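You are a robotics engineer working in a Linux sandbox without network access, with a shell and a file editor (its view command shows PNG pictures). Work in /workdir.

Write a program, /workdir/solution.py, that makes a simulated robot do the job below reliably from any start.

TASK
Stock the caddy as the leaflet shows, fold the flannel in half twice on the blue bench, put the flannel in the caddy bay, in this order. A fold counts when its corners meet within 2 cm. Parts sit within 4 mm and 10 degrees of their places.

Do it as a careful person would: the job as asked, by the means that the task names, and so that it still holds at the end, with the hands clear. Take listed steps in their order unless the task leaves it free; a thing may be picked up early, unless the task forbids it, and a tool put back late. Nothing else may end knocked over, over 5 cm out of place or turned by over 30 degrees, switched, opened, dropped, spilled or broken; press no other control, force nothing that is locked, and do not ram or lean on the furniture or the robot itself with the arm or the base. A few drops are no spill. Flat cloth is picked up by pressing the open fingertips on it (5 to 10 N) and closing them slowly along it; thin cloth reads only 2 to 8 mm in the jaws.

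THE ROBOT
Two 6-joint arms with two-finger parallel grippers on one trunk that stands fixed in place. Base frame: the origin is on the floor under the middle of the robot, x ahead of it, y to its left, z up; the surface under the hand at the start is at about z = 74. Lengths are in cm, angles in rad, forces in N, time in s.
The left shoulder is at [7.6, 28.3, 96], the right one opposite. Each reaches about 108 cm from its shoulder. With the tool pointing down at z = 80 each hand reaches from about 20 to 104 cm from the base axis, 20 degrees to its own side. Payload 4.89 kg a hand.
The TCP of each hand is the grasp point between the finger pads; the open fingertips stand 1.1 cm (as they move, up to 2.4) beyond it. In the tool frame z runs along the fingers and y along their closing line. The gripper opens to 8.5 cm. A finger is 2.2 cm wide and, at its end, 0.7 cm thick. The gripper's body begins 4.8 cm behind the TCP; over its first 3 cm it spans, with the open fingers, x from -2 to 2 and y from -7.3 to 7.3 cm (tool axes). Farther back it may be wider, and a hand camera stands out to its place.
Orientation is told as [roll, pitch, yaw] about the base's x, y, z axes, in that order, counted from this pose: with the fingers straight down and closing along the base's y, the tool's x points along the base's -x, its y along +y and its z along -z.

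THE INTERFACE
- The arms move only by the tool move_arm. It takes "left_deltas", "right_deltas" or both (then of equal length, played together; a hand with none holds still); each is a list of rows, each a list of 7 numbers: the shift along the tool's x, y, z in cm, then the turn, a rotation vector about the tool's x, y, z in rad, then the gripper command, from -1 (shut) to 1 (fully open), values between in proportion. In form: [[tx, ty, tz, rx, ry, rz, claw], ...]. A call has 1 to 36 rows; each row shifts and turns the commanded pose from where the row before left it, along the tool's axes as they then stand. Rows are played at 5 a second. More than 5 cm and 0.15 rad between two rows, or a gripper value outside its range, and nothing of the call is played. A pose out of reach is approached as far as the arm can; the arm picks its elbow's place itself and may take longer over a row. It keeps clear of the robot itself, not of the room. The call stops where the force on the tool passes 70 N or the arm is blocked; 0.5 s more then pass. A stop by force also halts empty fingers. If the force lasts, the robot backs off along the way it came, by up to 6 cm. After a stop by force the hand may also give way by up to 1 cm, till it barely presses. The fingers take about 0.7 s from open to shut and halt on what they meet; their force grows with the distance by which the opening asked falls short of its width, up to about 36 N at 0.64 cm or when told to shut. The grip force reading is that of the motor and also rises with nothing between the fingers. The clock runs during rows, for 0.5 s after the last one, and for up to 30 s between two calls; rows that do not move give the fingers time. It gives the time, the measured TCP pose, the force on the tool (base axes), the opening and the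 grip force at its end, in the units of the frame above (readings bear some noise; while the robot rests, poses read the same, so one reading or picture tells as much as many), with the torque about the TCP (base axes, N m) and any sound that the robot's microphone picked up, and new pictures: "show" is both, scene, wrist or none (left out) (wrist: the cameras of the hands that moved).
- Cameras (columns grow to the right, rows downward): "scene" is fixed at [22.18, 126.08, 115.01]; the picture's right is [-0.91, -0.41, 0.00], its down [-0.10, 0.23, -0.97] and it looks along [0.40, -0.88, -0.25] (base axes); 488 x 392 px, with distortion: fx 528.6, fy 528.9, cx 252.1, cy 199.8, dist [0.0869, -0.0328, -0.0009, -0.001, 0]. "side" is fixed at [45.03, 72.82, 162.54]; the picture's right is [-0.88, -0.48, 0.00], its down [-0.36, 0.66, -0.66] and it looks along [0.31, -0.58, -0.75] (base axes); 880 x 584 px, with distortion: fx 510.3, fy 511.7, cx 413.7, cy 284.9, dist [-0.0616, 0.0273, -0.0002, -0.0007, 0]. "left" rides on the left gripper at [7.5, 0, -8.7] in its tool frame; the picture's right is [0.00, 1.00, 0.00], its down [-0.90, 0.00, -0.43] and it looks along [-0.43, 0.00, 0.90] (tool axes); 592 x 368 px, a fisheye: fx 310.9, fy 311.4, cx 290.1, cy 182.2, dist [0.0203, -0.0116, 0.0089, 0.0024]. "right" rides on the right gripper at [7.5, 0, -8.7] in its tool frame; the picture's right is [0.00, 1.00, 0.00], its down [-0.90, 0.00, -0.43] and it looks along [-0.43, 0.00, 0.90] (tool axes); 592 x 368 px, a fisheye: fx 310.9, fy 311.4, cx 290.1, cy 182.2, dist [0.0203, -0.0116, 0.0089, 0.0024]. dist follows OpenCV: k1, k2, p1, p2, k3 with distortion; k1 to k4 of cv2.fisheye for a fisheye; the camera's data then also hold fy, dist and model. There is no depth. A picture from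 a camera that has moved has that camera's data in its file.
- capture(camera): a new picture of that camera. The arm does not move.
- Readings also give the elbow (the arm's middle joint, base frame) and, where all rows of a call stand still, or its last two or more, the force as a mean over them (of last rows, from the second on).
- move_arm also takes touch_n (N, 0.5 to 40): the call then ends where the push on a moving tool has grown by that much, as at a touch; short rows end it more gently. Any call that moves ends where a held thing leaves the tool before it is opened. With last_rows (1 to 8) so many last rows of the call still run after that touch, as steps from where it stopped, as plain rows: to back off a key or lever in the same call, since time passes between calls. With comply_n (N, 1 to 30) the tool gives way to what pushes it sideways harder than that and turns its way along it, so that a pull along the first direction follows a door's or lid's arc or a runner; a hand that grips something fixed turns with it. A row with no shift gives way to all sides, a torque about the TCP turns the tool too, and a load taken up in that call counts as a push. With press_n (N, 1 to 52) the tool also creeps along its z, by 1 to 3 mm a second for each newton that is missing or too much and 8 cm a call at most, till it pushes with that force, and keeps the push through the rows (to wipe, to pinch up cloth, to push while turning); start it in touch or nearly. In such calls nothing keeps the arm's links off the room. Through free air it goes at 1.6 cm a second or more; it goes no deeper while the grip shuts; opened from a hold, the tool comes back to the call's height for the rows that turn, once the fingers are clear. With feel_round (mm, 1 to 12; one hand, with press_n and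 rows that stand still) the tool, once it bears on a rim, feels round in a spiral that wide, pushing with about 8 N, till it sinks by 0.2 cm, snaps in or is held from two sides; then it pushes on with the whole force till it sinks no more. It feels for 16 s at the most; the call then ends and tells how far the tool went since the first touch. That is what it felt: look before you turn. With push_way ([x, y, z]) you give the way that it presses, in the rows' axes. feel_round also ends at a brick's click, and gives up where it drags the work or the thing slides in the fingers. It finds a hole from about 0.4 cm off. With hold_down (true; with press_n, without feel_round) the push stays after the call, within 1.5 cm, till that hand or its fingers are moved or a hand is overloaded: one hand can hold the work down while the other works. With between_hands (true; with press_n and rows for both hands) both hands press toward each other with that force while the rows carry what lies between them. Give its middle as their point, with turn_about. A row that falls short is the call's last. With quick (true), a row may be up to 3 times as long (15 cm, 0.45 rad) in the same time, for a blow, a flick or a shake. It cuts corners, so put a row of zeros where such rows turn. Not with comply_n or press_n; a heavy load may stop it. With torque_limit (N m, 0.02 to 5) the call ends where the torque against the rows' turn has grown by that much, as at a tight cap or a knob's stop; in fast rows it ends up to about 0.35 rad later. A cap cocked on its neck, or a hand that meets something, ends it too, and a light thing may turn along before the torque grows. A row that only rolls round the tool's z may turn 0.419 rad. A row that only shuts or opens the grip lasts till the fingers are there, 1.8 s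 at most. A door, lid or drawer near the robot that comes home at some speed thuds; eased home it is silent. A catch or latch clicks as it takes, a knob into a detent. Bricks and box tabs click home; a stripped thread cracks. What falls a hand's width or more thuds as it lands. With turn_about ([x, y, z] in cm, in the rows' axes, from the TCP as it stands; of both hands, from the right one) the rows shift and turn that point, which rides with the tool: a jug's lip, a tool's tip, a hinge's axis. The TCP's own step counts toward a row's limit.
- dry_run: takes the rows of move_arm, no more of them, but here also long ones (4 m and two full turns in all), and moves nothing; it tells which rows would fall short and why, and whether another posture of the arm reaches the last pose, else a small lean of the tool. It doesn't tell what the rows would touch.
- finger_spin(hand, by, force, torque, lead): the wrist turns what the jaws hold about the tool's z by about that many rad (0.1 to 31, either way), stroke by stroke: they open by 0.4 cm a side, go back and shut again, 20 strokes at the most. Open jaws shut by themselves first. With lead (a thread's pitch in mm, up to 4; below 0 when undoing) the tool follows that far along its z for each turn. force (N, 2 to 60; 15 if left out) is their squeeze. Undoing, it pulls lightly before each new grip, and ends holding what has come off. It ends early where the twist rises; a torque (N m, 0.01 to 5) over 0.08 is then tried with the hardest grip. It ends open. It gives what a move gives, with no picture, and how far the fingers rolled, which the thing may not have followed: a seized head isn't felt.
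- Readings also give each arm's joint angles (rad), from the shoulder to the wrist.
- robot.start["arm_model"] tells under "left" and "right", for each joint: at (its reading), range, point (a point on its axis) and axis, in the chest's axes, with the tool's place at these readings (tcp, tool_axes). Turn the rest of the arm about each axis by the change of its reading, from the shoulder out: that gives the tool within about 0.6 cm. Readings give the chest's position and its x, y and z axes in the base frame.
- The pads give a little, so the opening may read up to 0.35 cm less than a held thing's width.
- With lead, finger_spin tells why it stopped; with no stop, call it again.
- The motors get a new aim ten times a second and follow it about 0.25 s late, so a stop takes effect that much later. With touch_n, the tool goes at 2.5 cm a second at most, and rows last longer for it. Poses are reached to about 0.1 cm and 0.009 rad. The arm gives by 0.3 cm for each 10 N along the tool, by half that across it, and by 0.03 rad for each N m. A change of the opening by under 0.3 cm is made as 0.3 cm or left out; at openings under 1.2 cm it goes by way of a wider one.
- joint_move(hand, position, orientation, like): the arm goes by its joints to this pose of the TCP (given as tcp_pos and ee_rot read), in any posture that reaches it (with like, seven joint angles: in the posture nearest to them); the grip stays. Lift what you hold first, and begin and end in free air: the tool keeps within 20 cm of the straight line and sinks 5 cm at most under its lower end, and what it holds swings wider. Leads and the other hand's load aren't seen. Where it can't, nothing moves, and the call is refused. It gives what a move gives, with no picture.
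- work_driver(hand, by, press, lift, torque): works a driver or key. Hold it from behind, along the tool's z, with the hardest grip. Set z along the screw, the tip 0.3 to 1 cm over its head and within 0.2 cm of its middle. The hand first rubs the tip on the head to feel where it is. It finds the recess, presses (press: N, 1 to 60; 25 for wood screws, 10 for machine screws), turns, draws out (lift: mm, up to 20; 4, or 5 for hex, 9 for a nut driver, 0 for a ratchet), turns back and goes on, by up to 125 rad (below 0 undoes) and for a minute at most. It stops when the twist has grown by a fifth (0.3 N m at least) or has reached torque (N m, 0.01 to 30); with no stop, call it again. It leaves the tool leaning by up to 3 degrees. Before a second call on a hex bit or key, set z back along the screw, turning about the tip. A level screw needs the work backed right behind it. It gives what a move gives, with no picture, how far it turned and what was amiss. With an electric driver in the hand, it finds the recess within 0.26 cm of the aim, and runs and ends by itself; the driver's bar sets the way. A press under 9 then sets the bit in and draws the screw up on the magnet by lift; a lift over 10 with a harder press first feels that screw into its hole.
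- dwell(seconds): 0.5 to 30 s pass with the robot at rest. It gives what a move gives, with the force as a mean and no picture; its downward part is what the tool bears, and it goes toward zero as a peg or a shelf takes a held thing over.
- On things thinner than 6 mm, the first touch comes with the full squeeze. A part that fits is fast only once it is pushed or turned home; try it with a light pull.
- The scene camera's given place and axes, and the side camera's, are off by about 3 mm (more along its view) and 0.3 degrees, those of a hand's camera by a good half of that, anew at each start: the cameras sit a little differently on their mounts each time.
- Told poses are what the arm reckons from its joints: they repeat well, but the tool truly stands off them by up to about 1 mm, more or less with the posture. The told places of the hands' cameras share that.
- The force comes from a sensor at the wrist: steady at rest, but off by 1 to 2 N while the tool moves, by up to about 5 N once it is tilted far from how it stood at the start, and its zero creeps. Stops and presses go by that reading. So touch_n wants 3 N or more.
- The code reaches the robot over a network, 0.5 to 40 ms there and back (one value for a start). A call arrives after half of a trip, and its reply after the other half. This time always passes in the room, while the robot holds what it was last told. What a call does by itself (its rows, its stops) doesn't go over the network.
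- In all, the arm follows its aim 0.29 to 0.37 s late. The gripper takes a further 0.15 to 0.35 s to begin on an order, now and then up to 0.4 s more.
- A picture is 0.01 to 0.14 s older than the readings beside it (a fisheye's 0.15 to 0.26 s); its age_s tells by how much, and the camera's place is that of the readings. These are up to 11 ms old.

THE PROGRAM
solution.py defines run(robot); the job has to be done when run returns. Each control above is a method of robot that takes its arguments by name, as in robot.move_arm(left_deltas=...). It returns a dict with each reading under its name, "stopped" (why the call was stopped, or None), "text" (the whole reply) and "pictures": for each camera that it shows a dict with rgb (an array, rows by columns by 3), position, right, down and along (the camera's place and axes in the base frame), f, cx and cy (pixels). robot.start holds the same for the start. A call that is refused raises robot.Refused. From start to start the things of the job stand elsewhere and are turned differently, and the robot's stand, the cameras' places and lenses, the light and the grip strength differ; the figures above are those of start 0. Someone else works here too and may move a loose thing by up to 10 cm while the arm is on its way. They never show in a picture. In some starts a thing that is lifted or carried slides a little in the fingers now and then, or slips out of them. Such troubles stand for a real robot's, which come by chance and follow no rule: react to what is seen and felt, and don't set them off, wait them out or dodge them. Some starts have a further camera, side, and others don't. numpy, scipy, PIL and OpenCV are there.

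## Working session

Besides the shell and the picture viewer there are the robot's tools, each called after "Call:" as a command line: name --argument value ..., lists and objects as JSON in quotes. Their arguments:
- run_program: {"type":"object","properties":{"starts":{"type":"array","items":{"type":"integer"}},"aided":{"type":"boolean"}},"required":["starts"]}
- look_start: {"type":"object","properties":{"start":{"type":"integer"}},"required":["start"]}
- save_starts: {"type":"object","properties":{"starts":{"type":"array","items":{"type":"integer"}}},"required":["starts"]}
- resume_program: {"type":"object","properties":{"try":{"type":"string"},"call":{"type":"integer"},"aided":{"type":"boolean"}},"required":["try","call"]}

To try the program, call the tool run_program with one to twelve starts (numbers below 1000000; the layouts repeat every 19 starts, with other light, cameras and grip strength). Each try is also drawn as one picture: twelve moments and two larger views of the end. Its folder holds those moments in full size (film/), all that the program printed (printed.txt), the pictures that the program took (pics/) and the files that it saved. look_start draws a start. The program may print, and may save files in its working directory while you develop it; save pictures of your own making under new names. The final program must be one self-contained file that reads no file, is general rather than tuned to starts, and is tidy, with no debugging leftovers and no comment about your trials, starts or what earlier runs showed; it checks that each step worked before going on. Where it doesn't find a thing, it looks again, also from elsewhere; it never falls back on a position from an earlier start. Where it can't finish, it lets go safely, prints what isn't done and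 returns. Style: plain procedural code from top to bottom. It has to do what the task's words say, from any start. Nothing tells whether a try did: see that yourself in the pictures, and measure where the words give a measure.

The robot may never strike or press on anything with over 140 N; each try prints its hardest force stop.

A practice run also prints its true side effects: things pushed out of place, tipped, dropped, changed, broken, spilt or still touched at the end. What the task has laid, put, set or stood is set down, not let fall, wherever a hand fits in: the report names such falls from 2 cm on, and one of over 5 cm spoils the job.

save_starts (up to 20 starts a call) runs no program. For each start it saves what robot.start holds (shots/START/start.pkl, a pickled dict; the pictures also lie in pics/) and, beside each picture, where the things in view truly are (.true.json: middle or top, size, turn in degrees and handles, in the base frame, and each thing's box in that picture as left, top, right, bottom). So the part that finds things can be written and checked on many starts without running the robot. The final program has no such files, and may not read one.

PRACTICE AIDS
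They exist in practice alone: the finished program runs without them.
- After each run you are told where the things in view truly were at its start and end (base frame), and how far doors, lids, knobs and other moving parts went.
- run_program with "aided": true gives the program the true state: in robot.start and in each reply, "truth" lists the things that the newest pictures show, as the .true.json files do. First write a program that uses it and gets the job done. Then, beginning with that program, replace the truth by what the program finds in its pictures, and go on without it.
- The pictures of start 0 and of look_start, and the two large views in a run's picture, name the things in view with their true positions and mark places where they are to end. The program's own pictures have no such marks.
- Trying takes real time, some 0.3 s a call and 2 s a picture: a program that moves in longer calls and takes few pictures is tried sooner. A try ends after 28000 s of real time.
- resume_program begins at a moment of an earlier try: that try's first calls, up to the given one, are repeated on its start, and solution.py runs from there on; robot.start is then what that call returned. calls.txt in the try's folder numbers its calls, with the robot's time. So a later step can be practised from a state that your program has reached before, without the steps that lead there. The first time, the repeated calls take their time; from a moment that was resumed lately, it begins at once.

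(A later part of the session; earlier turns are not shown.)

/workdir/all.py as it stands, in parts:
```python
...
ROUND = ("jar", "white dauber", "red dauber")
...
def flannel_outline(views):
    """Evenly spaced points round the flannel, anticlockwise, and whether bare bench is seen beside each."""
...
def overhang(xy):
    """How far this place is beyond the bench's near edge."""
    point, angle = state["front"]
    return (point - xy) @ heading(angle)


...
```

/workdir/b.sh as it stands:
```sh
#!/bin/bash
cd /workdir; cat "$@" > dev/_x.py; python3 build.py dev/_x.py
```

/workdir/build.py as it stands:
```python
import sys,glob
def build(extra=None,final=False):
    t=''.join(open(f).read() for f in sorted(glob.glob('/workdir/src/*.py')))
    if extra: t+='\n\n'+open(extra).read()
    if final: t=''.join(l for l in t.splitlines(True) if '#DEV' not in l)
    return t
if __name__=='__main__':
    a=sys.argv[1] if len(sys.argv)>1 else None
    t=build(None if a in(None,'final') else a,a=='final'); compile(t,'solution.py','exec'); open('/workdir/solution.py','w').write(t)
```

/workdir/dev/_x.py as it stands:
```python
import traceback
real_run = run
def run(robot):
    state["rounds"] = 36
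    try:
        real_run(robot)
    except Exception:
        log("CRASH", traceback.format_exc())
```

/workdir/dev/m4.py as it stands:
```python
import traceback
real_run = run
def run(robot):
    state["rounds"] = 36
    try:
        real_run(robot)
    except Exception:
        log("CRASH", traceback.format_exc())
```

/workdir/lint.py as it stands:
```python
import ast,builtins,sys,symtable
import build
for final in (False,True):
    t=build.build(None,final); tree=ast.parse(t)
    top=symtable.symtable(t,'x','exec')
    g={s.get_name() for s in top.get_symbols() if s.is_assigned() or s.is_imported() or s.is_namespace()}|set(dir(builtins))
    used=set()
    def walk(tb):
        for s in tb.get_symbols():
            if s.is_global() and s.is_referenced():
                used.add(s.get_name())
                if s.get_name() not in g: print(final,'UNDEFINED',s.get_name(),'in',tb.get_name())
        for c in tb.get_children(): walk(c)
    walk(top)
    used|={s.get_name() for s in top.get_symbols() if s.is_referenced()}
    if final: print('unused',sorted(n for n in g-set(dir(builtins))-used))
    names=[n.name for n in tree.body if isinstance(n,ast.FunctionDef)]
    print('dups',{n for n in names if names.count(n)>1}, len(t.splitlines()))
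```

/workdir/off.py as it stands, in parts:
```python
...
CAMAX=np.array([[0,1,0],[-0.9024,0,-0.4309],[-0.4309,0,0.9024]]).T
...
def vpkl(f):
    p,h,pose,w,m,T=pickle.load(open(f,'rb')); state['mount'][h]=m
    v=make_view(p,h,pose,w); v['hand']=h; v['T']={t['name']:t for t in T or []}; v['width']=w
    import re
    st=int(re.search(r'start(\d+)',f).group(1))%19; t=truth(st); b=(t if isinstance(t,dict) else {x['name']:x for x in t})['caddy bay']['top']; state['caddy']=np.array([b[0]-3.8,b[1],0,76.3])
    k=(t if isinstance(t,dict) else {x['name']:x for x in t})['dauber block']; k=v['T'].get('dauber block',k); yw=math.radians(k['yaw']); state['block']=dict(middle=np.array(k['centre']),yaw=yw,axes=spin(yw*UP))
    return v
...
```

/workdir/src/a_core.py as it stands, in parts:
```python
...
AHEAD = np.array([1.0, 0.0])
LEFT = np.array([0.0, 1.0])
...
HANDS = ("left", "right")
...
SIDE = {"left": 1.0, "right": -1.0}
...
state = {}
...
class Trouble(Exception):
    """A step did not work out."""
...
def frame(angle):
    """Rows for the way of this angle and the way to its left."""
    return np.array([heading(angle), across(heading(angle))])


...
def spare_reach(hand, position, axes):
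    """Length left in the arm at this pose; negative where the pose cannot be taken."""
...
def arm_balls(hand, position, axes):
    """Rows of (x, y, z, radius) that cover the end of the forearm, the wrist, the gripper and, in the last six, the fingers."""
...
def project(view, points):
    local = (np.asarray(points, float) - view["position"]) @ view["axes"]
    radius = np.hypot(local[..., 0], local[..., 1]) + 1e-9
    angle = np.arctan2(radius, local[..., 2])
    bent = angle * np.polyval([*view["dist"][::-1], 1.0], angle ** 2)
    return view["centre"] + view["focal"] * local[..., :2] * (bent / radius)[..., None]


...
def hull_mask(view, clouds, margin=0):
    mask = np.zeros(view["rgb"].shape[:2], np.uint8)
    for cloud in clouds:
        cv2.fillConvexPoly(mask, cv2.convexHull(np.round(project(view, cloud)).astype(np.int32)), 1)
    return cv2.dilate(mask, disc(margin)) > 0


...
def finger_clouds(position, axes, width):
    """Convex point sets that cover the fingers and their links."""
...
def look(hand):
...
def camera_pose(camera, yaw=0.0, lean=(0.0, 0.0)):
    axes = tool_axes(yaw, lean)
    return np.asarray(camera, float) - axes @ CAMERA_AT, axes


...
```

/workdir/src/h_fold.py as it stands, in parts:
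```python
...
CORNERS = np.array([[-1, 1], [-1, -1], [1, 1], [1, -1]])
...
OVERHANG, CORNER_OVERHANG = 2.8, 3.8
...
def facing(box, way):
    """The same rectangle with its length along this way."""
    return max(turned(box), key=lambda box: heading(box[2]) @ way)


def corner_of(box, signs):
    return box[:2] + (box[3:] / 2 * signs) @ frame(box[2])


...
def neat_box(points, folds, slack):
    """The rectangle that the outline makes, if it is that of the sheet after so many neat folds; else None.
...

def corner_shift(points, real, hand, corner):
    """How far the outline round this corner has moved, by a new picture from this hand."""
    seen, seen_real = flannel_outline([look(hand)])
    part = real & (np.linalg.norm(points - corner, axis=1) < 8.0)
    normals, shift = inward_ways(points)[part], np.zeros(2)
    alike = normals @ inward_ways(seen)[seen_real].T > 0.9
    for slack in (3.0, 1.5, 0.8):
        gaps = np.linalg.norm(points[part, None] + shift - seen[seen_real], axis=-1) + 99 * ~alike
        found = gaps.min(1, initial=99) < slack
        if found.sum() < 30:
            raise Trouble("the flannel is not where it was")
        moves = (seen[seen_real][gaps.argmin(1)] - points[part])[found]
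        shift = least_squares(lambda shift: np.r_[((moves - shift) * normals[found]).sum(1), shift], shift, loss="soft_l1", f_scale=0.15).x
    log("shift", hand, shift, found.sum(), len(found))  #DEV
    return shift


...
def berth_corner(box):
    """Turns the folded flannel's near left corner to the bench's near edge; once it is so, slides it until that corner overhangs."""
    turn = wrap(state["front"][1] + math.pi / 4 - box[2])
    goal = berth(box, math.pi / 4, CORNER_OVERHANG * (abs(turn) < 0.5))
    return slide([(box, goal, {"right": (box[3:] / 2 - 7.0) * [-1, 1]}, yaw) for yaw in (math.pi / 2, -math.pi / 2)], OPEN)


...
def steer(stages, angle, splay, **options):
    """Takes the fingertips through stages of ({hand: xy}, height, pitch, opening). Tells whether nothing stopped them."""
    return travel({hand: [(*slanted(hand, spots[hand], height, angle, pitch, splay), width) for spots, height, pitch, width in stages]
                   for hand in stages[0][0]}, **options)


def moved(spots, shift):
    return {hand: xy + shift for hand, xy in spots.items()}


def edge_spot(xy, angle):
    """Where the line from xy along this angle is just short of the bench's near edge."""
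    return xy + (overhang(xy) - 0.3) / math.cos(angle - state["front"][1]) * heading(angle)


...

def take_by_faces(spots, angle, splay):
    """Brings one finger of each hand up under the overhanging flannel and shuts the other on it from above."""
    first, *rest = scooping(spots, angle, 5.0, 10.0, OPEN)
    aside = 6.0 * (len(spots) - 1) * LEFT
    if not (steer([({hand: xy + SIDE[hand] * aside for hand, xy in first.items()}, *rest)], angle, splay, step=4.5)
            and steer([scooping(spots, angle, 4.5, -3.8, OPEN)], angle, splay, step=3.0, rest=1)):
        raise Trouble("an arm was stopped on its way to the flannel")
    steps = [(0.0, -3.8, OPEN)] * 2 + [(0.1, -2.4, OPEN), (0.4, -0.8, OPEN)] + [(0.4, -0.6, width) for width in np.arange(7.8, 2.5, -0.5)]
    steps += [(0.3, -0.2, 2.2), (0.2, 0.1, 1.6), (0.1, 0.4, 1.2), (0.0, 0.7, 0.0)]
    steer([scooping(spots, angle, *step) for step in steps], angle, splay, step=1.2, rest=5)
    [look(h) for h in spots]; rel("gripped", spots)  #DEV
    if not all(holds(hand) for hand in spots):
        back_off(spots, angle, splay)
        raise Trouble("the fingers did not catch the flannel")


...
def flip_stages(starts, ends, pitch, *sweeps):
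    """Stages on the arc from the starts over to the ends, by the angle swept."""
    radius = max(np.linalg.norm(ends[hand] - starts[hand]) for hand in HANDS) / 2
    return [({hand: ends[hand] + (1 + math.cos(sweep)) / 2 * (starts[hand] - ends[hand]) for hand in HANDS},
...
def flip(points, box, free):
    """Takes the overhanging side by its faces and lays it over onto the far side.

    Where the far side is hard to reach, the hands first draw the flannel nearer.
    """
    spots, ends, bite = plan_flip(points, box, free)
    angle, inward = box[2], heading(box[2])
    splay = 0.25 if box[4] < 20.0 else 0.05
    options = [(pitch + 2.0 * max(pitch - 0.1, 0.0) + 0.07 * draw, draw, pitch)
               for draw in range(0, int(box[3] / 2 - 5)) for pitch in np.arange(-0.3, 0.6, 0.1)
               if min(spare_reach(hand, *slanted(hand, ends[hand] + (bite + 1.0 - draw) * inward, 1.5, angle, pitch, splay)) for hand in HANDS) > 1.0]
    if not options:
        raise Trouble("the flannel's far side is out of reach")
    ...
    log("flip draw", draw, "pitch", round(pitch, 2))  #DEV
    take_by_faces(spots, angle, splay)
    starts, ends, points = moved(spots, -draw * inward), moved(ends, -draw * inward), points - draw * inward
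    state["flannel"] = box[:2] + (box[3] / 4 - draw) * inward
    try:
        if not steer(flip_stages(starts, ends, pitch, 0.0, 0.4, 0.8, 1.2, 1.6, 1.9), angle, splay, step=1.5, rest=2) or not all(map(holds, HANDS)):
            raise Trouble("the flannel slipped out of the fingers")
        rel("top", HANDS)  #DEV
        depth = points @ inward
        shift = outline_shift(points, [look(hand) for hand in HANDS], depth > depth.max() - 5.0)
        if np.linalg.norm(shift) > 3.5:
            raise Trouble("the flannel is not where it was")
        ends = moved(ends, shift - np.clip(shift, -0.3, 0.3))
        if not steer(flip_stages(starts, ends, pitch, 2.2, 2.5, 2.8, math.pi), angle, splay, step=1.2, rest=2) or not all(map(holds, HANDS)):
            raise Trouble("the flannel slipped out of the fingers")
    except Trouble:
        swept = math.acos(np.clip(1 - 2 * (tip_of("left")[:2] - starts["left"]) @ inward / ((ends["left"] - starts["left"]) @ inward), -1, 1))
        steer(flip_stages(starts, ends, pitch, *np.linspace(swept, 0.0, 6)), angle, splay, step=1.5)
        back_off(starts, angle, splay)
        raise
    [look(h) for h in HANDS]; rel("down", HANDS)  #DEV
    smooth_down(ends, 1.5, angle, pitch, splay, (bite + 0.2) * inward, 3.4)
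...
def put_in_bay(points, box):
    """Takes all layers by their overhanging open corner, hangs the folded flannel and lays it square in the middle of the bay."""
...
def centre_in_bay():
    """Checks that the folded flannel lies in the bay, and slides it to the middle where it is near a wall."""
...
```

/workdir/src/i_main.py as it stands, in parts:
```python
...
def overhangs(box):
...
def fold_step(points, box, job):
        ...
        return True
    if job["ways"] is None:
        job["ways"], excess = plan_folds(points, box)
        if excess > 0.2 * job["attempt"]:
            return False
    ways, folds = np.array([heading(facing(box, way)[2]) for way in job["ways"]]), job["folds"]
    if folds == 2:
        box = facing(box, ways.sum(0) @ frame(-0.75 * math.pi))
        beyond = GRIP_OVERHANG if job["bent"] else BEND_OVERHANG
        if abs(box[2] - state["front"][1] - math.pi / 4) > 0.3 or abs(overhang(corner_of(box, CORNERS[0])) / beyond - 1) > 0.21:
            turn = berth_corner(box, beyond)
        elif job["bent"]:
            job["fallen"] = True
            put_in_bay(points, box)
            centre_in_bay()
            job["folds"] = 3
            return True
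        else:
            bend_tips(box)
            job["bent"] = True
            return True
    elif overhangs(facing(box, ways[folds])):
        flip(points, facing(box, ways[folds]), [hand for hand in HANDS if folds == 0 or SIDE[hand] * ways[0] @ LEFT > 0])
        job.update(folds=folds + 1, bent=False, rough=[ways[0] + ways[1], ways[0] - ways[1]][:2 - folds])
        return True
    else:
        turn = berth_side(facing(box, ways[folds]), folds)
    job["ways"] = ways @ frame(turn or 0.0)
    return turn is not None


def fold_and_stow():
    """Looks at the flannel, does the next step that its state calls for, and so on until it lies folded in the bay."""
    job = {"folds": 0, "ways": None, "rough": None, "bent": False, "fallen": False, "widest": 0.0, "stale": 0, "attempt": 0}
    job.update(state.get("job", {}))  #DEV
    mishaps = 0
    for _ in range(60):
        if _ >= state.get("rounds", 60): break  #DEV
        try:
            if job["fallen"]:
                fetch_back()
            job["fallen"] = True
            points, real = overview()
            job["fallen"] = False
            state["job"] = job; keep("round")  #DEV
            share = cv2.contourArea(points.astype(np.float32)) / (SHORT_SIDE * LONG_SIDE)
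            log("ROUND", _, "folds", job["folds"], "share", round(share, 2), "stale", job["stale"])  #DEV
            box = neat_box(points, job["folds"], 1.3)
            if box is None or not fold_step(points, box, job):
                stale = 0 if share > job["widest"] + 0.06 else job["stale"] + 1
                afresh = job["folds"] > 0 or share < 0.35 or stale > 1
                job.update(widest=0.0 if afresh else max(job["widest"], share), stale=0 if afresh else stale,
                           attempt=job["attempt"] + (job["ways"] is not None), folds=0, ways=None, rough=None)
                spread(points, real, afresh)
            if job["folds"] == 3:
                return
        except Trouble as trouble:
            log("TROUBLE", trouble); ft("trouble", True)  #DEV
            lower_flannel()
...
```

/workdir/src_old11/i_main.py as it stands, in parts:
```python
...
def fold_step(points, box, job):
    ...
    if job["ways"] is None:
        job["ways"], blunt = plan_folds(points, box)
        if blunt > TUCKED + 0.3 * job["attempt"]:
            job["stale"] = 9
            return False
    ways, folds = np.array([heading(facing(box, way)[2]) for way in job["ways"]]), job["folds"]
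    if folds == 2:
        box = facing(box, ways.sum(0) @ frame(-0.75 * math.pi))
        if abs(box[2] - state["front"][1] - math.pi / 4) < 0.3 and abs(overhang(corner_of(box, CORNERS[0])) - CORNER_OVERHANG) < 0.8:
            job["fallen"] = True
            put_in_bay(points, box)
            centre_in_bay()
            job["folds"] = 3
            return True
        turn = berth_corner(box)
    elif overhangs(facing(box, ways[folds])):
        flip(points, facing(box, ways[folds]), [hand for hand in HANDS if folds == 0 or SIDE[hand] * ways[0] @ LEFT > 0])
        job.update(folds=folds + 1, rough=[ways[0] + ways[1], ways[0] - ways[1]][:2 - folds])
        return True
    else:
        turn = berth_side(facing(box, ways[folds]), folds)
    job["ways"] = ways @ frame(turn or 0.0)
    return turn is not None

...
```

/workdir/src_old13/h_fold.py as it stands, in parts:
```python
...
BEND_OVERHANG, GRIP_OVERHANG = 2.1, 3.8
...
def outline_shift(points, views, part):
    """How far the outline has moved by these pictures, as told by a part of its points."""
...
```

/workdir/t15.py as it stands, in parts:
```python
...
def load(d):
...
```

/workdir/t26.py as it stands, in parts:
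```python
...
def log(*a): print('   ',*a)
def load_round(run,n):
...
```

```bash
cd /workdir; python3 - <<'E'
s=open('src/h_fold.py').read()
s=s.replace('''def edge_spot(xy, angle):''','''def apart(spots):
    """These places of the hands, drawn apart far enough for the hands to turn."""
    return {hand: xy + 6.0 * (len(spots) - 1) * SIDE[hand] * LEFT for hand, xy in spots.items()}


def edge_spot(xy, angle):''')
s=s.replace('''    aside = 6.0 * (len(spots) - 1) * LEFT
    if not (steer([({hand: xy + SIDE[hand] * aside for hand, xy in first.items()}, *rest)], angle, splay, step=4.5)''','''    if not (steer([(apart(first), *rest)], angle, splay, step=4.5)''')
s=s.replace('''    Where the far side is hard to reach, the hands first draw the flannel nearer.
    """''','''    Where the far side is hard to reach, the hands first draw the flannel nearer. Pictures from the top of the arc, before and after
    the grip, tell how far the grip dragged the flannel: by that much the far side is nearer, and the bite is deeper too.
    """''')
s=s.replace('''    take_by_faces(spots, angle, splay)
    starts, ends, points = moved(spots, -draw * inward), moved(ends, -draw * inward), points - draw * inward
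''','''    (tops, height, top_pitch, _), = flip_stages(spots, ends, pitch, 1.9)
    steer([(apart(tops), height + 5.0, top_pitch, 0.0), (tops, height, top_pitch, 0.0)], angle, splay, step=4.5, rest=2)
    before = {hand: flannel_outline([look(hand)]) for hand in HANDS}
    take_by_faces(spots, angle, splay)
    starts, ends = moved(spots, -draw * inward), moved(ends, -draw * inward)
''')
s=s.replace('''        depth = points @ inward
        shift = outline_shift(points, [look(hand) for hand in HANDS], depth > depth.max() - 5.0)
        if np.linalg.norm(shift) > 3.5:
            raise Trouble("the flannel is not where it was")
        ends = moved(ends, shift - np.clip(shift, -0.3, 0.3))
''','''        shifts = np.array([corner_shift(outline - draw * inward, real, hand, corner_of(box, [1, SIDE[hand]]) - draw * inward)
                           for hand, (outline, real) in before.items()]) @ frame(angle).T
        if np.abs(shifts).max() > 2.5:
            raise Trouble("the flannel is not where it was")
        ends = {hand: ends[hand] + np.array([2.0 * shift[0], shifts[:, 1].mean()]) @ frame(angle) for hand, shift in zip(HANDS, shifts)}
        bite -= shifts[:, 0].mean()
''')
open('src/h_fold.py','w').write(s)
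s=open('src/i_main.py').read()
a=s.index("        beyond = GRIP_OVERHANG"); b=s.index("    elif overhangs(")
s=s[:a]+'''        if abs(box[2] - state["front"][1] - math.pi / 4) < 0.3 and abs(overhang(corner_of(box, CORNERS[0])) - CORNER_OVERHANG) < 0.8:
            job["fallen"] = True
            put_in_bay(points, box)
            centre_in_bay()
            job["folds"] = 3
            return True
        turn = berth_corner(box)
'''+s[b:]
s=s.replace("bent=False, ","").replace(' "bent": False,','')
open('src/i_main.py','w').write(s)
E
sed -n '/^def flip(/,/^# ---/p' src/h_fold.py; sed -n 1,60p src/i_main.py; python3 lint.py; cat t34.py | head -30
```

```text
def flip(points, box, free):
    """Takes the overhanging side by its faces and lays it over onto the far side.

    Where the far side is hard to reach, the hands first draw the flannel nearer. Pictures from the top of the arc, before and after
    the grip, tell how far the grip dragged the flannel: by that much the far side is nearer, and the bite is deeper too.
    """
    spots, ends, bite = plan_flip(points, box, free)
    angle, inward = box[2], heading(box[2])
    splay = 0.25 if box[4] < 20.0 else 0.05
    options = [(pitch + 2.0 * max(pitch - 0.1, 0.0) + 0.07 * draw, draw, pitch)
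               for draw in range(0, int(box[3] / 2 - 5)) for pitch in np.arange(-0.3, 0.6, 0.1)
               if min(spare_reach(hand, *slanted(hand, ends[hand] + (bite + 1.0 - draw) * inward, 1.5, angle, pitch, splay)) for hand in HANDS) > 1.0]
    if not options:
        raise Trouble("the flannel's far side is out of reach")
    _, draw, pitch = min(options)
    log("flip draw", draw, "pitch", round(pitch, 2))  #DEV
    (tops, height, top_pitch, _), = flip_stages(spots, ends, pitch, 1.9)
    steer([(apart(tops), height + 5.0, top_pitch, 0.0), (tops, height, top_pitch, 0.0)], angle, splay, step=4.5, rest=2)
    before = {hand: flannel_outline([look(hand)]) for hand in HANDS}
    take_by_faces(spots, angle, splay)
    starts, ends = moved(spots, -draw * inward), moved(ends, -draw * inward)
    state["flannel"] = box[:2] + (box[3] / 4 - draw) * inward
    try:
        if not steer(flip_stages(starts, ends, pitch, 0.0, 0.4, 0.8, 1.2, 1.6, 1.9), angle, splay, step=1.5, rest=2) or not all(map(holds, HANDS)):
            raise Trouble("the flannel slipped out of the fingers")
        rel("top", HANDS)  #DEV
        shifts = np.array([corner_shift(outline - draw * inward, real, hand, corner_of(box, [1, SIDE[hand]]) - draw * inward)
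                           for hand, (outline, real) in before.items()]) @ frame(angle).T
        if np.abs(shifts).max() > 2.5:
            raise Trouble("the flannel is not where it was")
        ends = {hand: ends[hand] + np.array([2.0 * shift[0], shifts[:, 1].mean()]) @ frame(angle) for hand, shift in zip(HANDS, shifts)}
        bite -= shifts[:, 0].mean()
        if not steer(flip_stages(starts, ends, pitch, 2.2, 2.5, 2.8, math.pi), angle, splay, step=1.2, rest=2) or not all(map(holds, HANDS)):
            raise Trouble("the flannel slipped out of the fingers")
    except Trouble:
        swept = math.acos(np.clip(1 - 2 * (tip_of("left")[:2] - starts["left"]) @ inward / ((ends["left"] - starts["left"]) @ inward), -1, 1))
        steer(flip_stages(starts, ends, pitch, *np.linspace(swept, 0.0, 6)), angle, splay, step=1.5)
        back_off(starts, angle, splay)
        raise
    [look(h) for h in HANDS]; rel("down", HANDS)  #DEV
    smooth_down(ends, 1.5, angle, pitch, splay, (bite + 0.2) * inward, 3.4)


# ---------------------------------------------------------------- putting the flannel away


# ---------------------------------------------------------------- the job

def overhangs(box):
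    return all(OVERHANG - 0.9 < overhang(corner_of(box, signs)) < OVERHANG + 0.8 for signs in CORNERS[:2])


def fold_step(points, box, job):
    """Does the next step with a flannel that lies flat or neatly folded. Tells whether there was one."""
    if job["rough"] is None:
        corners = [(way, *corner_toward(points, box, way)) for way in CORNERS @ frame(box[2])]
        if any(blunt > 3.0 for *_, blunt in corners):
            return False
        job["rough"] = [way for way, xy, _, blunt in corners if blunt > ROUGH and overhang(xy) < 0.0]
    if job["rough"]:
        for way in job["rough"]:
            sweep_corner(*corner_toward(points, box, way))
        job["rough"] = []
        return True
    if job["ways"] is None:
        job["ways"], excess = plan_folds(points, box)
        if excess > 0.2 * job["attempt"]:
            return False
    ways, folds = np.array([heading(facing(box, way)[2]) for way in job["ways"]]), job["folds"]
    if folds == 2:
        box = facing(box, ways.sum(0) @ frame(-0.75 * math.pi))
        if abs(box[2] - state["front"][1] - math.pi / 4) < 0.3 and abs(overhang(corner_of(box, CORNERS[0])) - CORNER_OVERHANG) < 0.8:
            job["fallen"] = True
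            put_in_bay(points, box)
            centre_in_bay()
            job["folds"] = 3
            return True
        turn = berth_corner(box)
    elif overhangs(facing(box, ways[folds])):
        flip(points, facing(box, ways[folds]), [hand for hand in HANDS if folds == 0 or SIDE[hand] * ways[0] @ LEFT > 0])
        job.update(folds=folds + 1, rough=[ways[0] + ways[1], ways[0] - ways[1]][:2 - folds])
        return True
    else:
        turn = berth_side(facing(box, ways[folds]), folds)
    job["ways"] = ways @ frame(turn or 0.0)
    return turn is not None


def fold_and_stow():
    """Looks at the flannel, does the next step that its state calls for, and so on until it lies folded in the bay."""
    job = {"folds": 0, "ways": None, "rough": None, "fallen": False, "widest": 0.0, "stale": 0, "attempt": 0}
    job.update(state.get("job", {}))  #DEV
    mishaps = 0
    for _ in range(60):
        if _ >= state.get("rounds", 60): break  #DEV
        try:
            if job["fallen"]:
                fetch_back()
            job["fallen"] = True
            points, real = overview()
            job["fallen"] = False
            state["job"] = job; keep("round")  #DEV
            share = cv2.contourArea(points.astype(np.float32)) / (SHORT_SIDE * LONG_SIDE)
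            log("ROUND", _, "folds", job["folds"], "share", round(share, 2), "stale", job["stale"])  #DEV
dups set() 2288
unused ['run']
dups set() 2200
from t26 import *
import off
off.log=log; off.rel=lambda *a:0; off.ft=lambda *a:0
V=True
def fplay(tracks,**o):
    worst=min(spare_reach(h,p[0],p[1]) for h,t in tracks.items() for p in t)
    n=max(map(len,tracks.values()))
    gap=min(gap_between(*(arm_balls(h,*tracks[h][min(i,len(tracks[h])-1)][:2]) for h in HANDS)) for i in range(n)) if len(tracks)==2 else 99
    for h,t in tracks.items():
        state['pose'][h]=t[-1][:2]; state['asked'][h]=t[-1][2]; state['reply'][h+'_width']=max(t[-1][2],0.2)
    if V: print('      play',n,'spare %.1f gap %.1f'%(worst,gap),*[(tip_of(h).round(1).tolist(),np.r_[yaw_and_lean(axes_of(h))].round(2).tolist()) for h in tracks])
    return True
off.play=fplay; off.edge_shift=lambda *a:0.0
def fpinch(poses,w,p):
    for h in poses: state['pose'][h]=poses[h]; state['asked'][h]=0; state['reply'][h+'_width']=0.2
    return []
off.pinch=fpinch
if __name__=='__main__':
  for a in sys.argv[1:]:
    run,n=a.split(':'); n=int(n)
    vs=load_round(run,n); pts,real=flannel_outline(vs); print(run,n,state['front'],np.round(vs[1]['T']['flannel']['own_corners'],1).tolist())
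    state['pose']={v['hand']:v['pose'] for v in vs}; state['reply']={h+'_width':8.5 for h in HANDS}; state['asked']={h:8.5 for h in HANDS}
    state.pop('held',None); t=time.time()
    try: spread(pts,real,False)
    except Trouble as e: print('TROUBLE',e)
    print('t',time.time()-t)
```

```bash
cd /workdir; python3 - <<'E'
s=open('src/h_fold.py').read()
s=s.replace('''def corner_shift(points, real, hand, corner):
    """How far the outline round this corner has moved, by a new picture from this hand."""
    seen, seen_real = flannel_outline([look(hand)])
''','''def corner_shift(points, real, seen, seen_real, corner):
    """How far the outline round this corner has moved, from the first points to those seen now."""
''').replace('log("shift", hand, shift,','log("shift", corner, shift,')
s=s.replace('''    before = {hand: flannel_outline([look(hand)]) for hand in HANDS}
''','''    before = [(*flannel_outline([look(hand)]), corner_of(box, [1, SIDE[hand]])) for hand in HANDS]
    if max(np.linalg.norm(corner_shift(points, True, *sight)) for sight in before) > 1.3:
        raise Trouble("the flannel is not where it was")
''')
s=s.replace('''        shifts = np.array([corner_shift(outline - draw * inward, real, hand, corner_of(box, [1, SIDE[hand]]) - draw * inward)
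                           for hand, (outline, real) in before.items()]) @ frame(angle).T
''','''        shifts = np.array([corner_shift(outline - draw * inward, real, *flannel_outline([look(hand)]), corner - draw * inward)
                           for hand, (outline, real, corner) in zip(HANDS, before)]) @ frame(angle).T
''')
open('src/h_fold.py','w').write(s)
s=open('src/i_main.py').read()
s=s.replace('''                stale = 0 if share > job["widest"] + 0.06 else job["stale"] + 1
''','''                stale = 0 if share > job["widest"] + 0.06 or job["ways"] is not None else job["stale"] + 1
''')
open('src/i_main.py','w').write(s)
E
cat off.py; sed -n 1,30p t26.py
```

```text
import sys,glob,json,pickle; sys.path.insert(0,'/workdir')
import build as _b
exec(compile(_b.build(),'/workdir/all.py','exec')); open('/workdir/all.py','w').write(_b.build())
from devcam import load
from truth import truth
from mont import mont
state.update(mount={h:np.zeros(6) for h in HANDS},pose={})
CAMAX=np.array([[0,1,0],[-0.9024,0,-0.4309],[-0.4309,0,0.9024]]).T
def vpng(f,width=8.5):
    p=load(f); h='left' if 'left' in f.split('/')[-1] else 'right'
    A=np.array([p['right'],p['down'],p['along']]).T@CAMAX.T
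    return make_view(p,h,(p['position']-A@CAMERA_AT,A),width)
def vpkl(f):
    p,h,pose,w,m,T=pickle.load(open(f,'rb')); state['mount'][h]=m
    v=make_view(p,h,pose,w); v['hand']=h; v['T']={t['name']:t for t in T or []}; v['width']=w
    import re
    st=int(re.search(r'start(\d+)',f).group(1))%19; t=truth(st); b=(t if isinstance(t,dict) else {x['name']:x for x in t})['caddy bay']['top']; state['caddy']=np.array([b[0]-3.8,b[1],0,76.3])
    k=(t if isinstance(t,dict) else {x['name']:x for x in t})['dauber block']; k=v['T'].get('dauber block',k); yw=math.radians(k['yaw']); state['block']=dict(middle=np.array(k['centre']),yaw=yw,axes=spin(yw*UP))
    return v
def bgr(v,g=1.3): return cv2.convertScaleAbs(np.ascontiguousarray(v['rgb'][:,:,::-1]),alpha=g)
def outline(im,m,c):
    cv2.drawContours(im,cv2.findContours(m.astype(np.uint8),cv2.RETR_LIST,cv2.CHAIN_APPROX_NONE)[0],-1,c,1)
from off import *
import os,time,off
def log(*a): print('   ',*a)
def load_round(run,n):
    s=pickle.load(open(f'runs/{run}/s{n:04d}.pkl','rb'))
    fs=sorted(f for f in glob.glob(f'runs/{run}/v*.pkl') if int(f[-8:-4])<=n)[-2:]
    vs=[vpkl(f) for f in fs]; blk=state['block']
    state.update(s); state.setdefault('block',blk)
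    return vs
if __name__=='__main__':
  for run,n,folds,ow in [('038_start35',273,0,(0,0)),('038_start35',301,0,(0,0)),('038_start35',312,0,(0,0)),('038_start35',335,1,(1,0)),('038_start35',346,1,(0,1)),('038_start35',369,2,(1,1)),('038_start35',380,2,(-1.4,0))]:
    vs=load_round(run,n); pts,real=flannel_outline(vs); print(run,n,state['front'])
    box=neat_box(pts,folds,1.0); print(' box',box)
    if box is None: continue
    cs=free_corners(pts,box,np.array(ow,float)); print(' corners',[(c[0],round(c[2],2)) for c in cs], [overhang(corner_of(box,s)).round(1) for s in CORNERS])
    def iron(spots,poses,width): print('   iron',{h:(spots[h][0],np.r_[yaw_and_lean(poses[h][1])]) for h in poses},width)
    off.iron=iron; off.log=log; t=time.time(); iron_corners(cs); print(' t',round(time.time()-t,1))
```

```bash
cd /workdir; cat > t35.py <<'E'
from t26 import *
import re
off.log=lambda *a:0; off.ft=lambda *a:0
for run in sorted(glob.glob('runs/053_*')+glob.glob('runs/045_*')):
    L=open(run+'/log.txt').read().split('\n'); run=run[5:]
    for i,l in enumerate(L):
        if ' KEEP round' in l: n=int(l.split()[-1])
        if ' ROUND ' in l: folds=int(l.split()[4])
        if 'FT overview' in l: c0=np.array(eval(re.search(r'(\[\[.*?\]\])',l).group(1)))
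        if 'flip draw' in l: draw=int(l.split()[3])
        if 'FT top' in l:
            c1=np.array(eval(re.search(r'(\[\[.*?\]\])',l).group(1))); k=int(l.split('|')[1])
            vs=load_round(run,n); pts,real=flannel_outline(vs); box=facing(neat_box(pts,folds,1.3),AHEAD); out=[]
            for j,h in enumerate(HANDS):
                v=vpkl(f'runs/{run}/v{k+1+j:04d}.pkl'); state.update(pickle.load(open(f'runs/{run}/s{n:04d}.pkl','rb')))
                cor=corner_of(box,[1,SIDE[h]])
                try: s=corner_shift(pts-draw*AHEAD,True,*flannel_outline([v]),cor-draw*AHEAD)
                except Trouble as e: s=str(e)
                t=np.linalg.norm(c0[:,:2]-cor,axis=1).argmin()
                out+=[s,(c1-c0)[t,:2]+draw*AHEAD,'|']
            print(run,folds,*out)
# view geometry
v=vpkl('runs/053_start109/v0407.pkl')
for far in (82,100):
    cam=np.array([far-20,0,86.]); p,a=camera_pose(cam,0,0.6*AHEAD); print('reach',spare_reach('left',p,a),p,(arm_balls('left',p,a)[:,2]-arm_balls('left',p,a)[:,3]).min())
    w={**v,'position':cam,'axes':a@CAMAX}; m=hull_mask(w,finger_clouds(p,a,0),7)
    px=project(w,[[far,16.5,74],[far+2,18,76],[far,-16.5,74],[far,0,74],[far-12,16,74]]); print(px,[m[int(y),int(x)] for x,y in px])
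E
python3 t35.py
```

```text
045_start105 0 [0.09 0.08] [0. 0.] | [ 0.2  -0.01] [0. 0.] |
045_start105 1 [0.12 0.7 ] [0.1 0.6] | [0.18 0.55] [0.1 0.5] |
045_start90 0 [0.43 0.25] [0.2 0. ] | [-0.09 -0.2 ] [-0.2 -0.3] |
045_start90 1 [-0.15  0.43] [-0.5  0. ] | [-0.08  0.25] [-0.5  0. ] |
045_start91 0 [0.28 0.37] [0. 0.] | [ 0.04 -0.11] [0. 0.] |
045_start91 1 [-0.15  0.37] [-0.4  0. ] | [0.18 0.07] [-0.2  0. ] |
045_start92 0 [-0.2  0.3] [-0.5  0.3] | [0.03 0.56] [0.2 0.6] |
045_start92 1 [ 0.07 -0.29] [0. 0.] | [0.11 0.2 ] [0. 0.] |
045_start93 0 [-0.57  0.48] [-0.9  0.5] | [-0.17  0.02] [0.  0.1] |
045_start93 1 [-0.87  0.81] [-0.6  0.8] | [-0.17  0.57] [-0.6  0.8] |
045_start95 0 [-0.53  0.42] [-0.7  0.5] | [-0.2   0.22] [-0.2  0.2] |
045_start95 1 [ 0.23 -0.21] [-0.2  0.1] | [0.09 0.33] [-0.1  0.1] |
053_start109 0 [-0.89  0.05] [-1.   0.3] | [-0.04  0.23] [0. 0.] |
053_start109 1 [-0.08 -0.28] [-0.3 -0.1] | [-0.08  0.44] [-0.3 -0.1] |
053_start110 0 [ 0.3  -0.07] [-0.2  0. ] | [-0.17 -0.02] [-0.3 -0.1] |
053_start110 1 [ 0.05 -0.27] [-0.3 -0.2] | [-0.05 -0.02] [-0.2 -0.1] |
053_start111 0 [-0.23 -0.07] [-0.1 -0.1] | [-0.12 -0.19] [-0.2 -0.2] |
053_start111 1 [-0.47 -0.41] [-0.4 -0.3] | [-0.71 -0.25] [-0.4 -0.3] |
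053_start112 0 [-0.43 -0.05] [-0.2  0.1] | [-0.21  0.03] [-0.2 -0.1] |
053_start112 1 [-0.25 -0.31] [-0.1 -0.2] | [-0.31 -0.08] [-0.1 -0.2] |
053_start113 0 [-0.19  0.01] [-0.2  0.1] | [-0.09  0.02] [0. 0.] |
053_start113 1 [-0.24 -0.21] [-0.4  0.1] | [-0.28  0.23] [-0.4  0.1] |
053_start114 0 [-0.61  0.65] [-0.9  0.5] | [-0.25  0.22] [-0.3  0.2] |
053_start114 1 [-0.43 -0.36] [-0.7 -0.5] | [-0.3  -0.24] [-0.5 -0.4] |
053_start115 0 [-0.16  0.32] [-0.3  0.2] | [-0.04  0.12] [0.  0.1] |
053_start115 1 [-0.23 -0.03] [-0.2  0.1] | [-0.    0.46] [-0.2  0.1] |
053_start115 0 [-0.46  0.21] [-0.6  0.2] | [-0.17 -0.01] [-0.1 -0.1] |
053_start115 1 [-0.09 -0.14] [-0.2 -0.1] | [ 0.01 -0.12] [-0.2 -0.2] |
053_start116 0 [-0.1   0.21] [0. 0.] | [0.01 0.22] [0. 0.] |
053_start116 1 [-0.01  0.14] [-0.2  0. ] | [-0.22  0.19] [-0.2 -0.1] |
reach 23.57228377647087 [73.1   0.   83.05] 81.05439870074856
[[482.78 178.08]
 [490.85 208.8 ]
 [ 97.42 178.08]
 [290.1  177.49]
 [561.93  73.8 ]] [np.False_, np.False_, np.False_, np.False_, np.False_]
reach 8.332388652704296 [91.1   0.   83.05] 81.05439870074856
[[482.78 178.08]
 [490.85 208.8 ]
 [ 97.42 178.08]
 [290.1  177.49]
 [561.93  73.8 ]] [np.False_, np.False_, np.False_, np.False_, np.False_]
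```

```bash
cd /workdir; ./b.sh dev/m4.py; python3 lint.py; rm -rf src_old14; cp -r src src_old14
```

```text
dups set() 2289
unused ['run']
dups set() 2201
```

Call:
run_program --starts '[117,118,119,120,121,122,123,124]' --aided true

```text
start 117: the program ran to its end; ended at 850 s after 501 calls; force stops 0; side effects: none; picture: runs/054_start117/film.png
truly, at the start (base frame, cm): cream jar middle [83.5, 7.5, 76.3], turned 99.0 degrees; welt brush middle [75.2, 29.7, 75.9], turned -80.0 degrees; suede eraser middle [92.1, 49.5, 75.7], turned -81.0 degrees; white dauber middle [68.4, 35.9, 76.9], turned -30.0 degrees; red dauber middle [73.5, 3.4, 76.9], turned 169.0 degrees; flannel middle [94.5, 20.1, 76.0], its own corners [[104.7, 25.1, 75.9], [98.3, 17.6, 74.1], [93.8, 11.4, 78.2], [89.0, 27.5, 74.1]], 26% lying open; blue bench top [94.7, -4.7, 74.0], turned -90.0 degrees; caddy bay top [86.2, -38.2, 74.5], turned -90.0 degrees; dauber block middle [67.2, 12.3, 75.0], turned -90.0 degrees
truly, at the end (base frame, cm): cream jar middle [70.9, -30.5, 76.8], turned 172.0 degrees; welt brush middle [72.8, -39.4, 76.4], turned -90.0 degrees; suede eraser middle [69.1, -39.4, 76.2], turned -90.0 degrees; white dauber middle [68.9, -46.8, 77.3], turned -46.0 degrees; red dauber middle [72.9, -46.8, 77.3], turned 173.0 degrees; flannel middle [85.4, -37.8, 74.9], its own corners [[78.2, -30.3, 75.6], [79.3, -31.1, 74.6], [77.9, -30.8, 75.9], [78.1, -30.4, 75.8]], 27% lying open; blue bench top [94.7, -4.7, 74.0], turned -90.0 degrees; caddy bay top [86.2, -38.2, 74.5], turned -90.0 degrees; laces middle [72.2, 71.5, 74.9], turned -85.0 degrees
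truly, parts that move: spares box inner wall turns from 90 (shut) to 0 (open) degrees: -0 at the start, -0 to -0 on the way, -0 at the end

start 118: the program ran to its end; ended at 938 s after 553 calls; force stops 0; side effects: none; picture: runs/054_start118/film.png
truly, at the start (base frame, cm): cream jar middle [60.6, 37.2, 76.3], turned -109.0 degrees; welt brush middle [63.4, 51.7, 75.9], turned 100.0 degrees; suede eraser middle [59.9, 30.1, 75.7], turned -11.0 degrees; white dauber middle [54.0, 32.8, 76.9], turned 168.0 degrees; red dauber middle [69.7, 10.2, 76.9], turned -156.0 degrees; flannel middle [80.0, 24.9, 75.9], its own corners [[85.8, 33.2, 74.2], [84.4, 22.4, 74.1], [79.9, 13.1, 77.9], [73.2, 30.7, 74.1]], 31% lying open; blue bench top [84.7, 0.3, 74.0], turned -90.0 degrees; caddy bay top [76.2, -33.2, 74.5], turned -90.0 degrees; dauber block middle [57.2, 17.3, 75.0], turned -90.0 degrees; shine caddy middle [72.4, -33.2, 75.5], turned -90.0 degrees; laces middle [62.2, 76.5, 74.9], turned -85.0 degrees; nail tin middle [72.2, 76.5, 74.8], turned -90.0 degrees
truly, at the end (base frame, cm): cream jar middle [61.1, -25.4, 76.8], turned -46.0 degrees; welt brush middle [62.8, -34.4, 76.4], turned 90.0 degrees; suede eraser middle [58.9, -34.2, 76.2], turned -90.0 degrees; white dauber middle [59.0, -41.7, 77.3], turned 139.0 degrees; red dauber middle [62.8, -41.7, 77.3], turned -170.0 degrees; flannel middle [76.3, -32.4, 75.0], its own corners [[68.8, -24.3, 74.9], [68.3, -24.9, 74.7], [69.7, -25.0, 74.6], [70.3, -25.1, 74.7]], 27% lying open; blue bench top [84.7, 0.3, 74.0], turned -90.0 degrees; caddy bay top [76.2, -33.2, 74.5], turned -90.0 degrees; dauber block middle [57.1, 17.0, 75.0], turned -90.0 degrees; shine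 caddy middle [72.4, -33.2, 75.5], turned -90.0 degrees

start 119: the program ran to its end; ended at 1411 s after 781 calls; force stops 0; side effects: none; picture: runs/054_start119/film.png
truly, at the start (base frame, cm): cream jar middle [73.0, 40.6, 76.3], turned 112.0 degrees; welt brush middle [60.1, 1.9, 75.9], turned 171.0 degrees; suede eraser middle [59.6, 38.3, 75.7], turned -129.0 degrees; white dauber middle [66.2, 10.3, 76.9], turned 159.0 degrees; red dauber middle [52.3, 36.2, 76.9], turned -95.0 degrees; flannel middle [83.3, 26.8, 76.0], its own corners [[90.0, 32.5, 78.1], [88.4, 26.2, 74.1], [89.1, 18.3, 76.2], [75.2, 30.9, 74.1]], 26% lying open; blue bench top [84.7, 0.3, 74.0], turned -90.0 degrees; caddy bay top [76.2, -33.2, 74.5], turned -90.0 degrees; dauber block middle [57.2, 17.3, 75.0], turned -90.0 degrees; shine caddy middle [72.4, -33.2, 75.5], turned -90.0 degrees
truly, at the end (base frame, cm): cream jar middle [60.8, -25.4, 76.8], turned -172.0 degrees; welt brush middle [62.7, -34.3, 76.4], turned 90.0 degrees; suede eraser middle [58.9, -34.3, 76.2], turned 90.0 degrees; white dauber middle [58.9, -41.8, 77.3], turned 144.0 degrees; red dauber middle [62.9, -41.8, 77.3], turned -100.0 degrees; flannel middle [75.2, -33.1, 74.9], its own corners [[68.5, -25.1, 75.8], [68.1, -25.1, 74.7], [68.2, -25.0, 74.6], [69.3, -24.9, 75.6]], 27% lying open; blue bench top [84.7, 0.3, 74.0], turned -90.0 degrees; caddy bay top [76.2, -33.2, 74.5], turned -90.0 degrees; dauber block middle [57.1, 17.7, 75.0], turned -90.0 degrees; shine caddy middle [72.4, -33.2, 75.5], turned -90.0 degrees

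start 120: the program ran to its end; ended at 1126 s after 638 calls; force stops 0; side effects: none; picture: runs/054_start120/film.png
truly, at the start (base frame, cm): cream jar middle [61.9, 23.5, 76.3], turned 81.0 degrees; welt brush middle [71.7, 7.5, 75.9], turned -86.0 degrees; suede eraser middle [69.4, 33.1, 75.7], turned -92.0 degrees; white dauber middle [57.4, 17.6, 76.9], turned -110.0 degrees; red dauber middle [72.5, 24.5, 76.9], turned 42.0 degrees; flannel middle [87.5, 13.2, 76.1], its own corners [[98.3, 15.6, 75.4], [91.2, 10.2, 74.1], [84.6, 0.2, 74.1], [81.8, 19.6, 74.1]], 26% lying open; blue bench top [89.7, -9.7, 74.0], turned -90.0 degrees; caddy bay top [81.2, -43.2, 74.5], turned -90.0 degrees; dauber block middle [62.2, 7.3, 75.0], turned -90.0 degrees; shine caddy middle [77.4, -43.2, 75.5], turned -90.0 degrees
truly, at the end (base frame, cm): cream jar middle [66.1, -35.6, 76.8], turned 156.0 degrees; welt brush middle [67.9, -44.3, 76.4], turned -90.0 degrees; suede eraser middle [63.9, -44.3, 76.2], turned -90.0 degrees; white dauber middle [64.0, -51.8, 77.3], turned -159.0 degrees; red dauber middle [67.8, -51.8, 77.3], turned 13.0 degrees; flannel middle [81.4, -42.5, 75.0], its own corners [[74.7, -35.6, 74.6], [75.0, -35.8, 74.8], [73.0, -35.5, 74.6], [72.7, -35.9, 74.6]], 27% lying open; blue bench top [89.7, -9.7, 74.0], turned -90.0 degrees; caddy bay top [81.2, -43.2, 74.5], turned -90.0 degrees; laces middle [67.2, 66.5, 74.9], turned -85.0 degrees; shine caddy middle [77.4, -43.2, 75.5], turned -90.0 degrees; glue middle [67.2, 76.0, 74.9], turned -85.0 degrees

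start 121: the program ran to its end; ended at 1293 s after 720 calls; force stops 0; side effects: none; picture: runs/054_start121/film.png
truly, at the start (base frame, cm): cream jar middle [71.7, 31.9, 76.3], turned -10.0 degrees; welt brush middle [84.9, 39.0, 75.9], turned 157.0 degrees; suede eraser middle [76.8, 23.5, 75.7], turned 119.0 degrees; white dauber middle [63.7, 17.5, 76.9], turned 159.0 degrees; red dauber middle [74.8, 0.1, 76.9], turned -2.0 degrees; flannel middle [87.9, 21.2, 76.1], its own corners [[97.9, 24.9, 74.1], [88.8, 18.2, 74.1], [86.0, 8.7, 76.6], [83.3, 29.4, 74.1]], 26% lying open; blue bench top [94.7, -9.7, 74.0], turned -90.0 degrees; caddy bay top [86.2, -43.2, 74.5], turned -90.0 degrees; dauber block middle [67.2, 7.3, 75.0], turned -90.0 degrees; shine caddy middle [82.4, -43.2, 75.5], turned -90.0 degrees
truly, at the end (base frame, cm): cream jar middle [70.9, -35.6, 76.8], turned 4.0 degrees; welt brush middle [72.8, -44.3, 76.4], turned 90.0 degrees; suede eraser middle [69.0, -44.5, 76.2], turned 90.0 degrees; white dauber middle [69.1, -51.9, 77.3], turned 145.0 degrees; red dauber middle [72.8, -51.8, 77.3], turned -6.0 degrees; flannel middle [85.5, -43.3, 75.0], its own corners [[79.0, -35.1, 75.8], [79.2, -35.3, 74.6], [79.2, -35.2, 75.1], [78.4, -35.4, 75.0]], 26% lying open; blue bench top [94.7, -9.7, 74.0], turned -90.0 degrees; caddy bay top [86.2, -43.2, 74.5], turned -90.0 degrees; laces middle [72.2, 66.5, 74.9], turned -85.0 degrees

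start 122: the program ran to its end; ended at 940 s after 539 calls; force stops 0; side effects: none; picture: runs/054_start122/film.png
truly, at the start (base frame, cm): cream jar middle [67.7, 43.4, 76.3], turned -145.0 degrees; welt brush middle [75.2, 26.8, 75.9], turned 54.0 degrees; suede eraser middle [73.6, 16.8, 75.7], turned 122.0 degrees; white dauber middle [69.3, 36.3, 76.9], turned -148.0 degrees; red dauber middle [80.8, 6.7, 76.9], turned -4.0 degrees; flannel middle [90.1, 20.0, 76.0], its own corners [[94.3, 29.5, 78.3], [93.5, 19.3, 74.1], [95.7, 9.3, 76.7], [80.7, 25.1, 74.1]], 28% lying open; blue bench top [94.7, -9.7, 74.0], turned -90.0 degrees; caddy bay top [86.2, -43.2, 74.5], turned -90.0 degrees; shine caddy middle [82.4, -43.2, 75.5], turned -90.0 degrees; dauber block middle [67.2, 7.3, 75.0], turned -90.0 degrees
truly, at the end (base frame, cm): cream jar middle [71.0, -35.5, 76.8], turned -71.0 degrees; welt brush middle [72.8, -44.5, 76.4], turned 90.0 degrees; suede eraser middle [69.0, -44.2, 76.2], turned 90.0 degrees; white dauber middle [69.0, -51.8, 77.3], turned -177.0 degrees; red dauber middle [72.8, -51.8, 77.3], turned -27.0 degrees; flannel middle [86.3, -42.3, 75.0], its own corners [[77.9, -35.2, 75.5], [78.4, -34.6, 75.5], [79.3, -36.0, 74.6], [79.1, -36.2, 74.7]], 27% lying open; blue bench top [94.7, -9.7, 74.0], turned -90.0 degrees; caddy bay top [86.2, -43.2, 74.5], turned -90.0 degrees; laces middle [72.2, 66.5, 74.9], turned -85.0 degrees

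start 123: the program ran to its end; ended at 1067 s after 609 calls; force stops 0; side effects: none; picture: runs/054_start123/film.png
truly, at the start (base frame, cm): cream jar middle [65.2, 29.0, 76.3], turned 39.0 degrees; welt brush middle [73.1, 39.5, 75.9], turned 27.0 degrees; suede eraser middle [57.9, 31.7, 75.7], turned -102.0 degrees; white dauber middle [79.3, 9.2, 76.9], turned 35.0 degrees; red dauber middle [68.2, -7.9, 76.9], turned -130.0 degrees; flannel middle [86.3, 23.2, 76.1], its own corners [[92.9, 29.4, 78.8], [91.1, 21.8, 74.1], [91.5, 14.9, 75.9], [81.9, 28.7, 74.1]], 23% lying open; blue bench top [89.7, -4.7, 74.0], turned -90.0 degrees; caddy bay top [81.2, -38.2, 74.5], turned -90.0 degrees; dauber block middle [62.2, 12.3, 75.0], turned -90.0 degrees; shine caddy middle [77.4, -38.2, 75.5], turned -90.0 degrees
truly, at the end (base frame, cm): cream jar middle [66.0, -30.4, 76.8], turned 151.0 degrees; welt brush middle [67.9, -39.5, 76.4], turned 90.0 degrees; suede eraser middle [64.0, -39.2, 76.2], turned -90.0 degrees; white dauber middle [64.0, -46.7, 77.3], turned 20.0 degrees; red dauber middle [67.9, -46.8, 77.3], turned -146.0 degrees; flannel middle [80.4, -37.8, 74.9], its own corners [[73.3, -30.0, 74.6], [74.0, -30.0, 75.3], [73.0, -30.3, 75.5], [73.6, -30.0, 75.3]], 25% lying open; blue bench top [89.7, -4.7, 74.0], turned -90.0 degrees; caddy bay top [81.2, -38.2, 74.5], turned -90.0 degrees; laces middle [67.2, 71.5, 74.9], turned -85.0 degrees; shine caddy middle [77.4, -38.2, 75.5], turned -90.0 degrees

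start 124: the program ran to its end; ended at 1214 s after 738 calls; force stops 0; side effects: none; picture: runs/054_start124/film.png
truly, at the start (base frame, cm): cream jar middle [76.1, 26.5, 76.3], turned -112.0 degrees; welt brush middle [93.3, 42.0, 75.9], turned -109.0 degrees; suede eraser middle [87.9, -5.7, 75.7], turned -96.0 degrees; white dauber middle [74.0, 34.4, 76.9], turned -23.0 degrees; red dauber middle [75.0, 41.5, 76.9], turned -130.0 degrees; flannel middle [100.8, 19.8, 76.0], its own corners [[107.1, 28.5, 74.8], [103.4, 18.8, 74.1], [105.1, 10.9, 78.0], [92.0, 23.8, 74.1]], 26% lying open; blue bench top [99.7, -4.7, 74.0], turned -90.0 degrees; caddy bay top [91.2, -38.2, 74.5], turned -90.0 degrees; dauber block middle [72.2, 12.3, 75.0], turned -90.0 degrees; laces middle [77.2, 71.5, 74.9], turned -85.0 degrees
truly, at the end (base frame, cm): cream jar middle [75.8, -30.4, 76.8], turned 10.0 degrees; welt brush middle [77.8, -39.4, 76.4], turned -90.0 degrees; suede eraser middle [73.9, -39.3, 76.2], turned -90.0 degrees; white dauber middle [74.0, -46.9, 77.3], turned -39.0 degrees; red dauber middle [77.8, -46.8, 77.3], turned -162.0 degrees; flannel middle [90.4, -37.9, 74.9], its own corners [[83.7, -30.7, 74.6], [83.8, -30.5, 74.7], [83.1, -29.9, 75.1], [82.5, -30.7, 74.9]], 27% lying open; blue bench top [99.7, -4.7, 74.0], turned -90.0 degrees; caddy bay top [91.2, -38.2, 74.5], turned -90.0 degrees
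```

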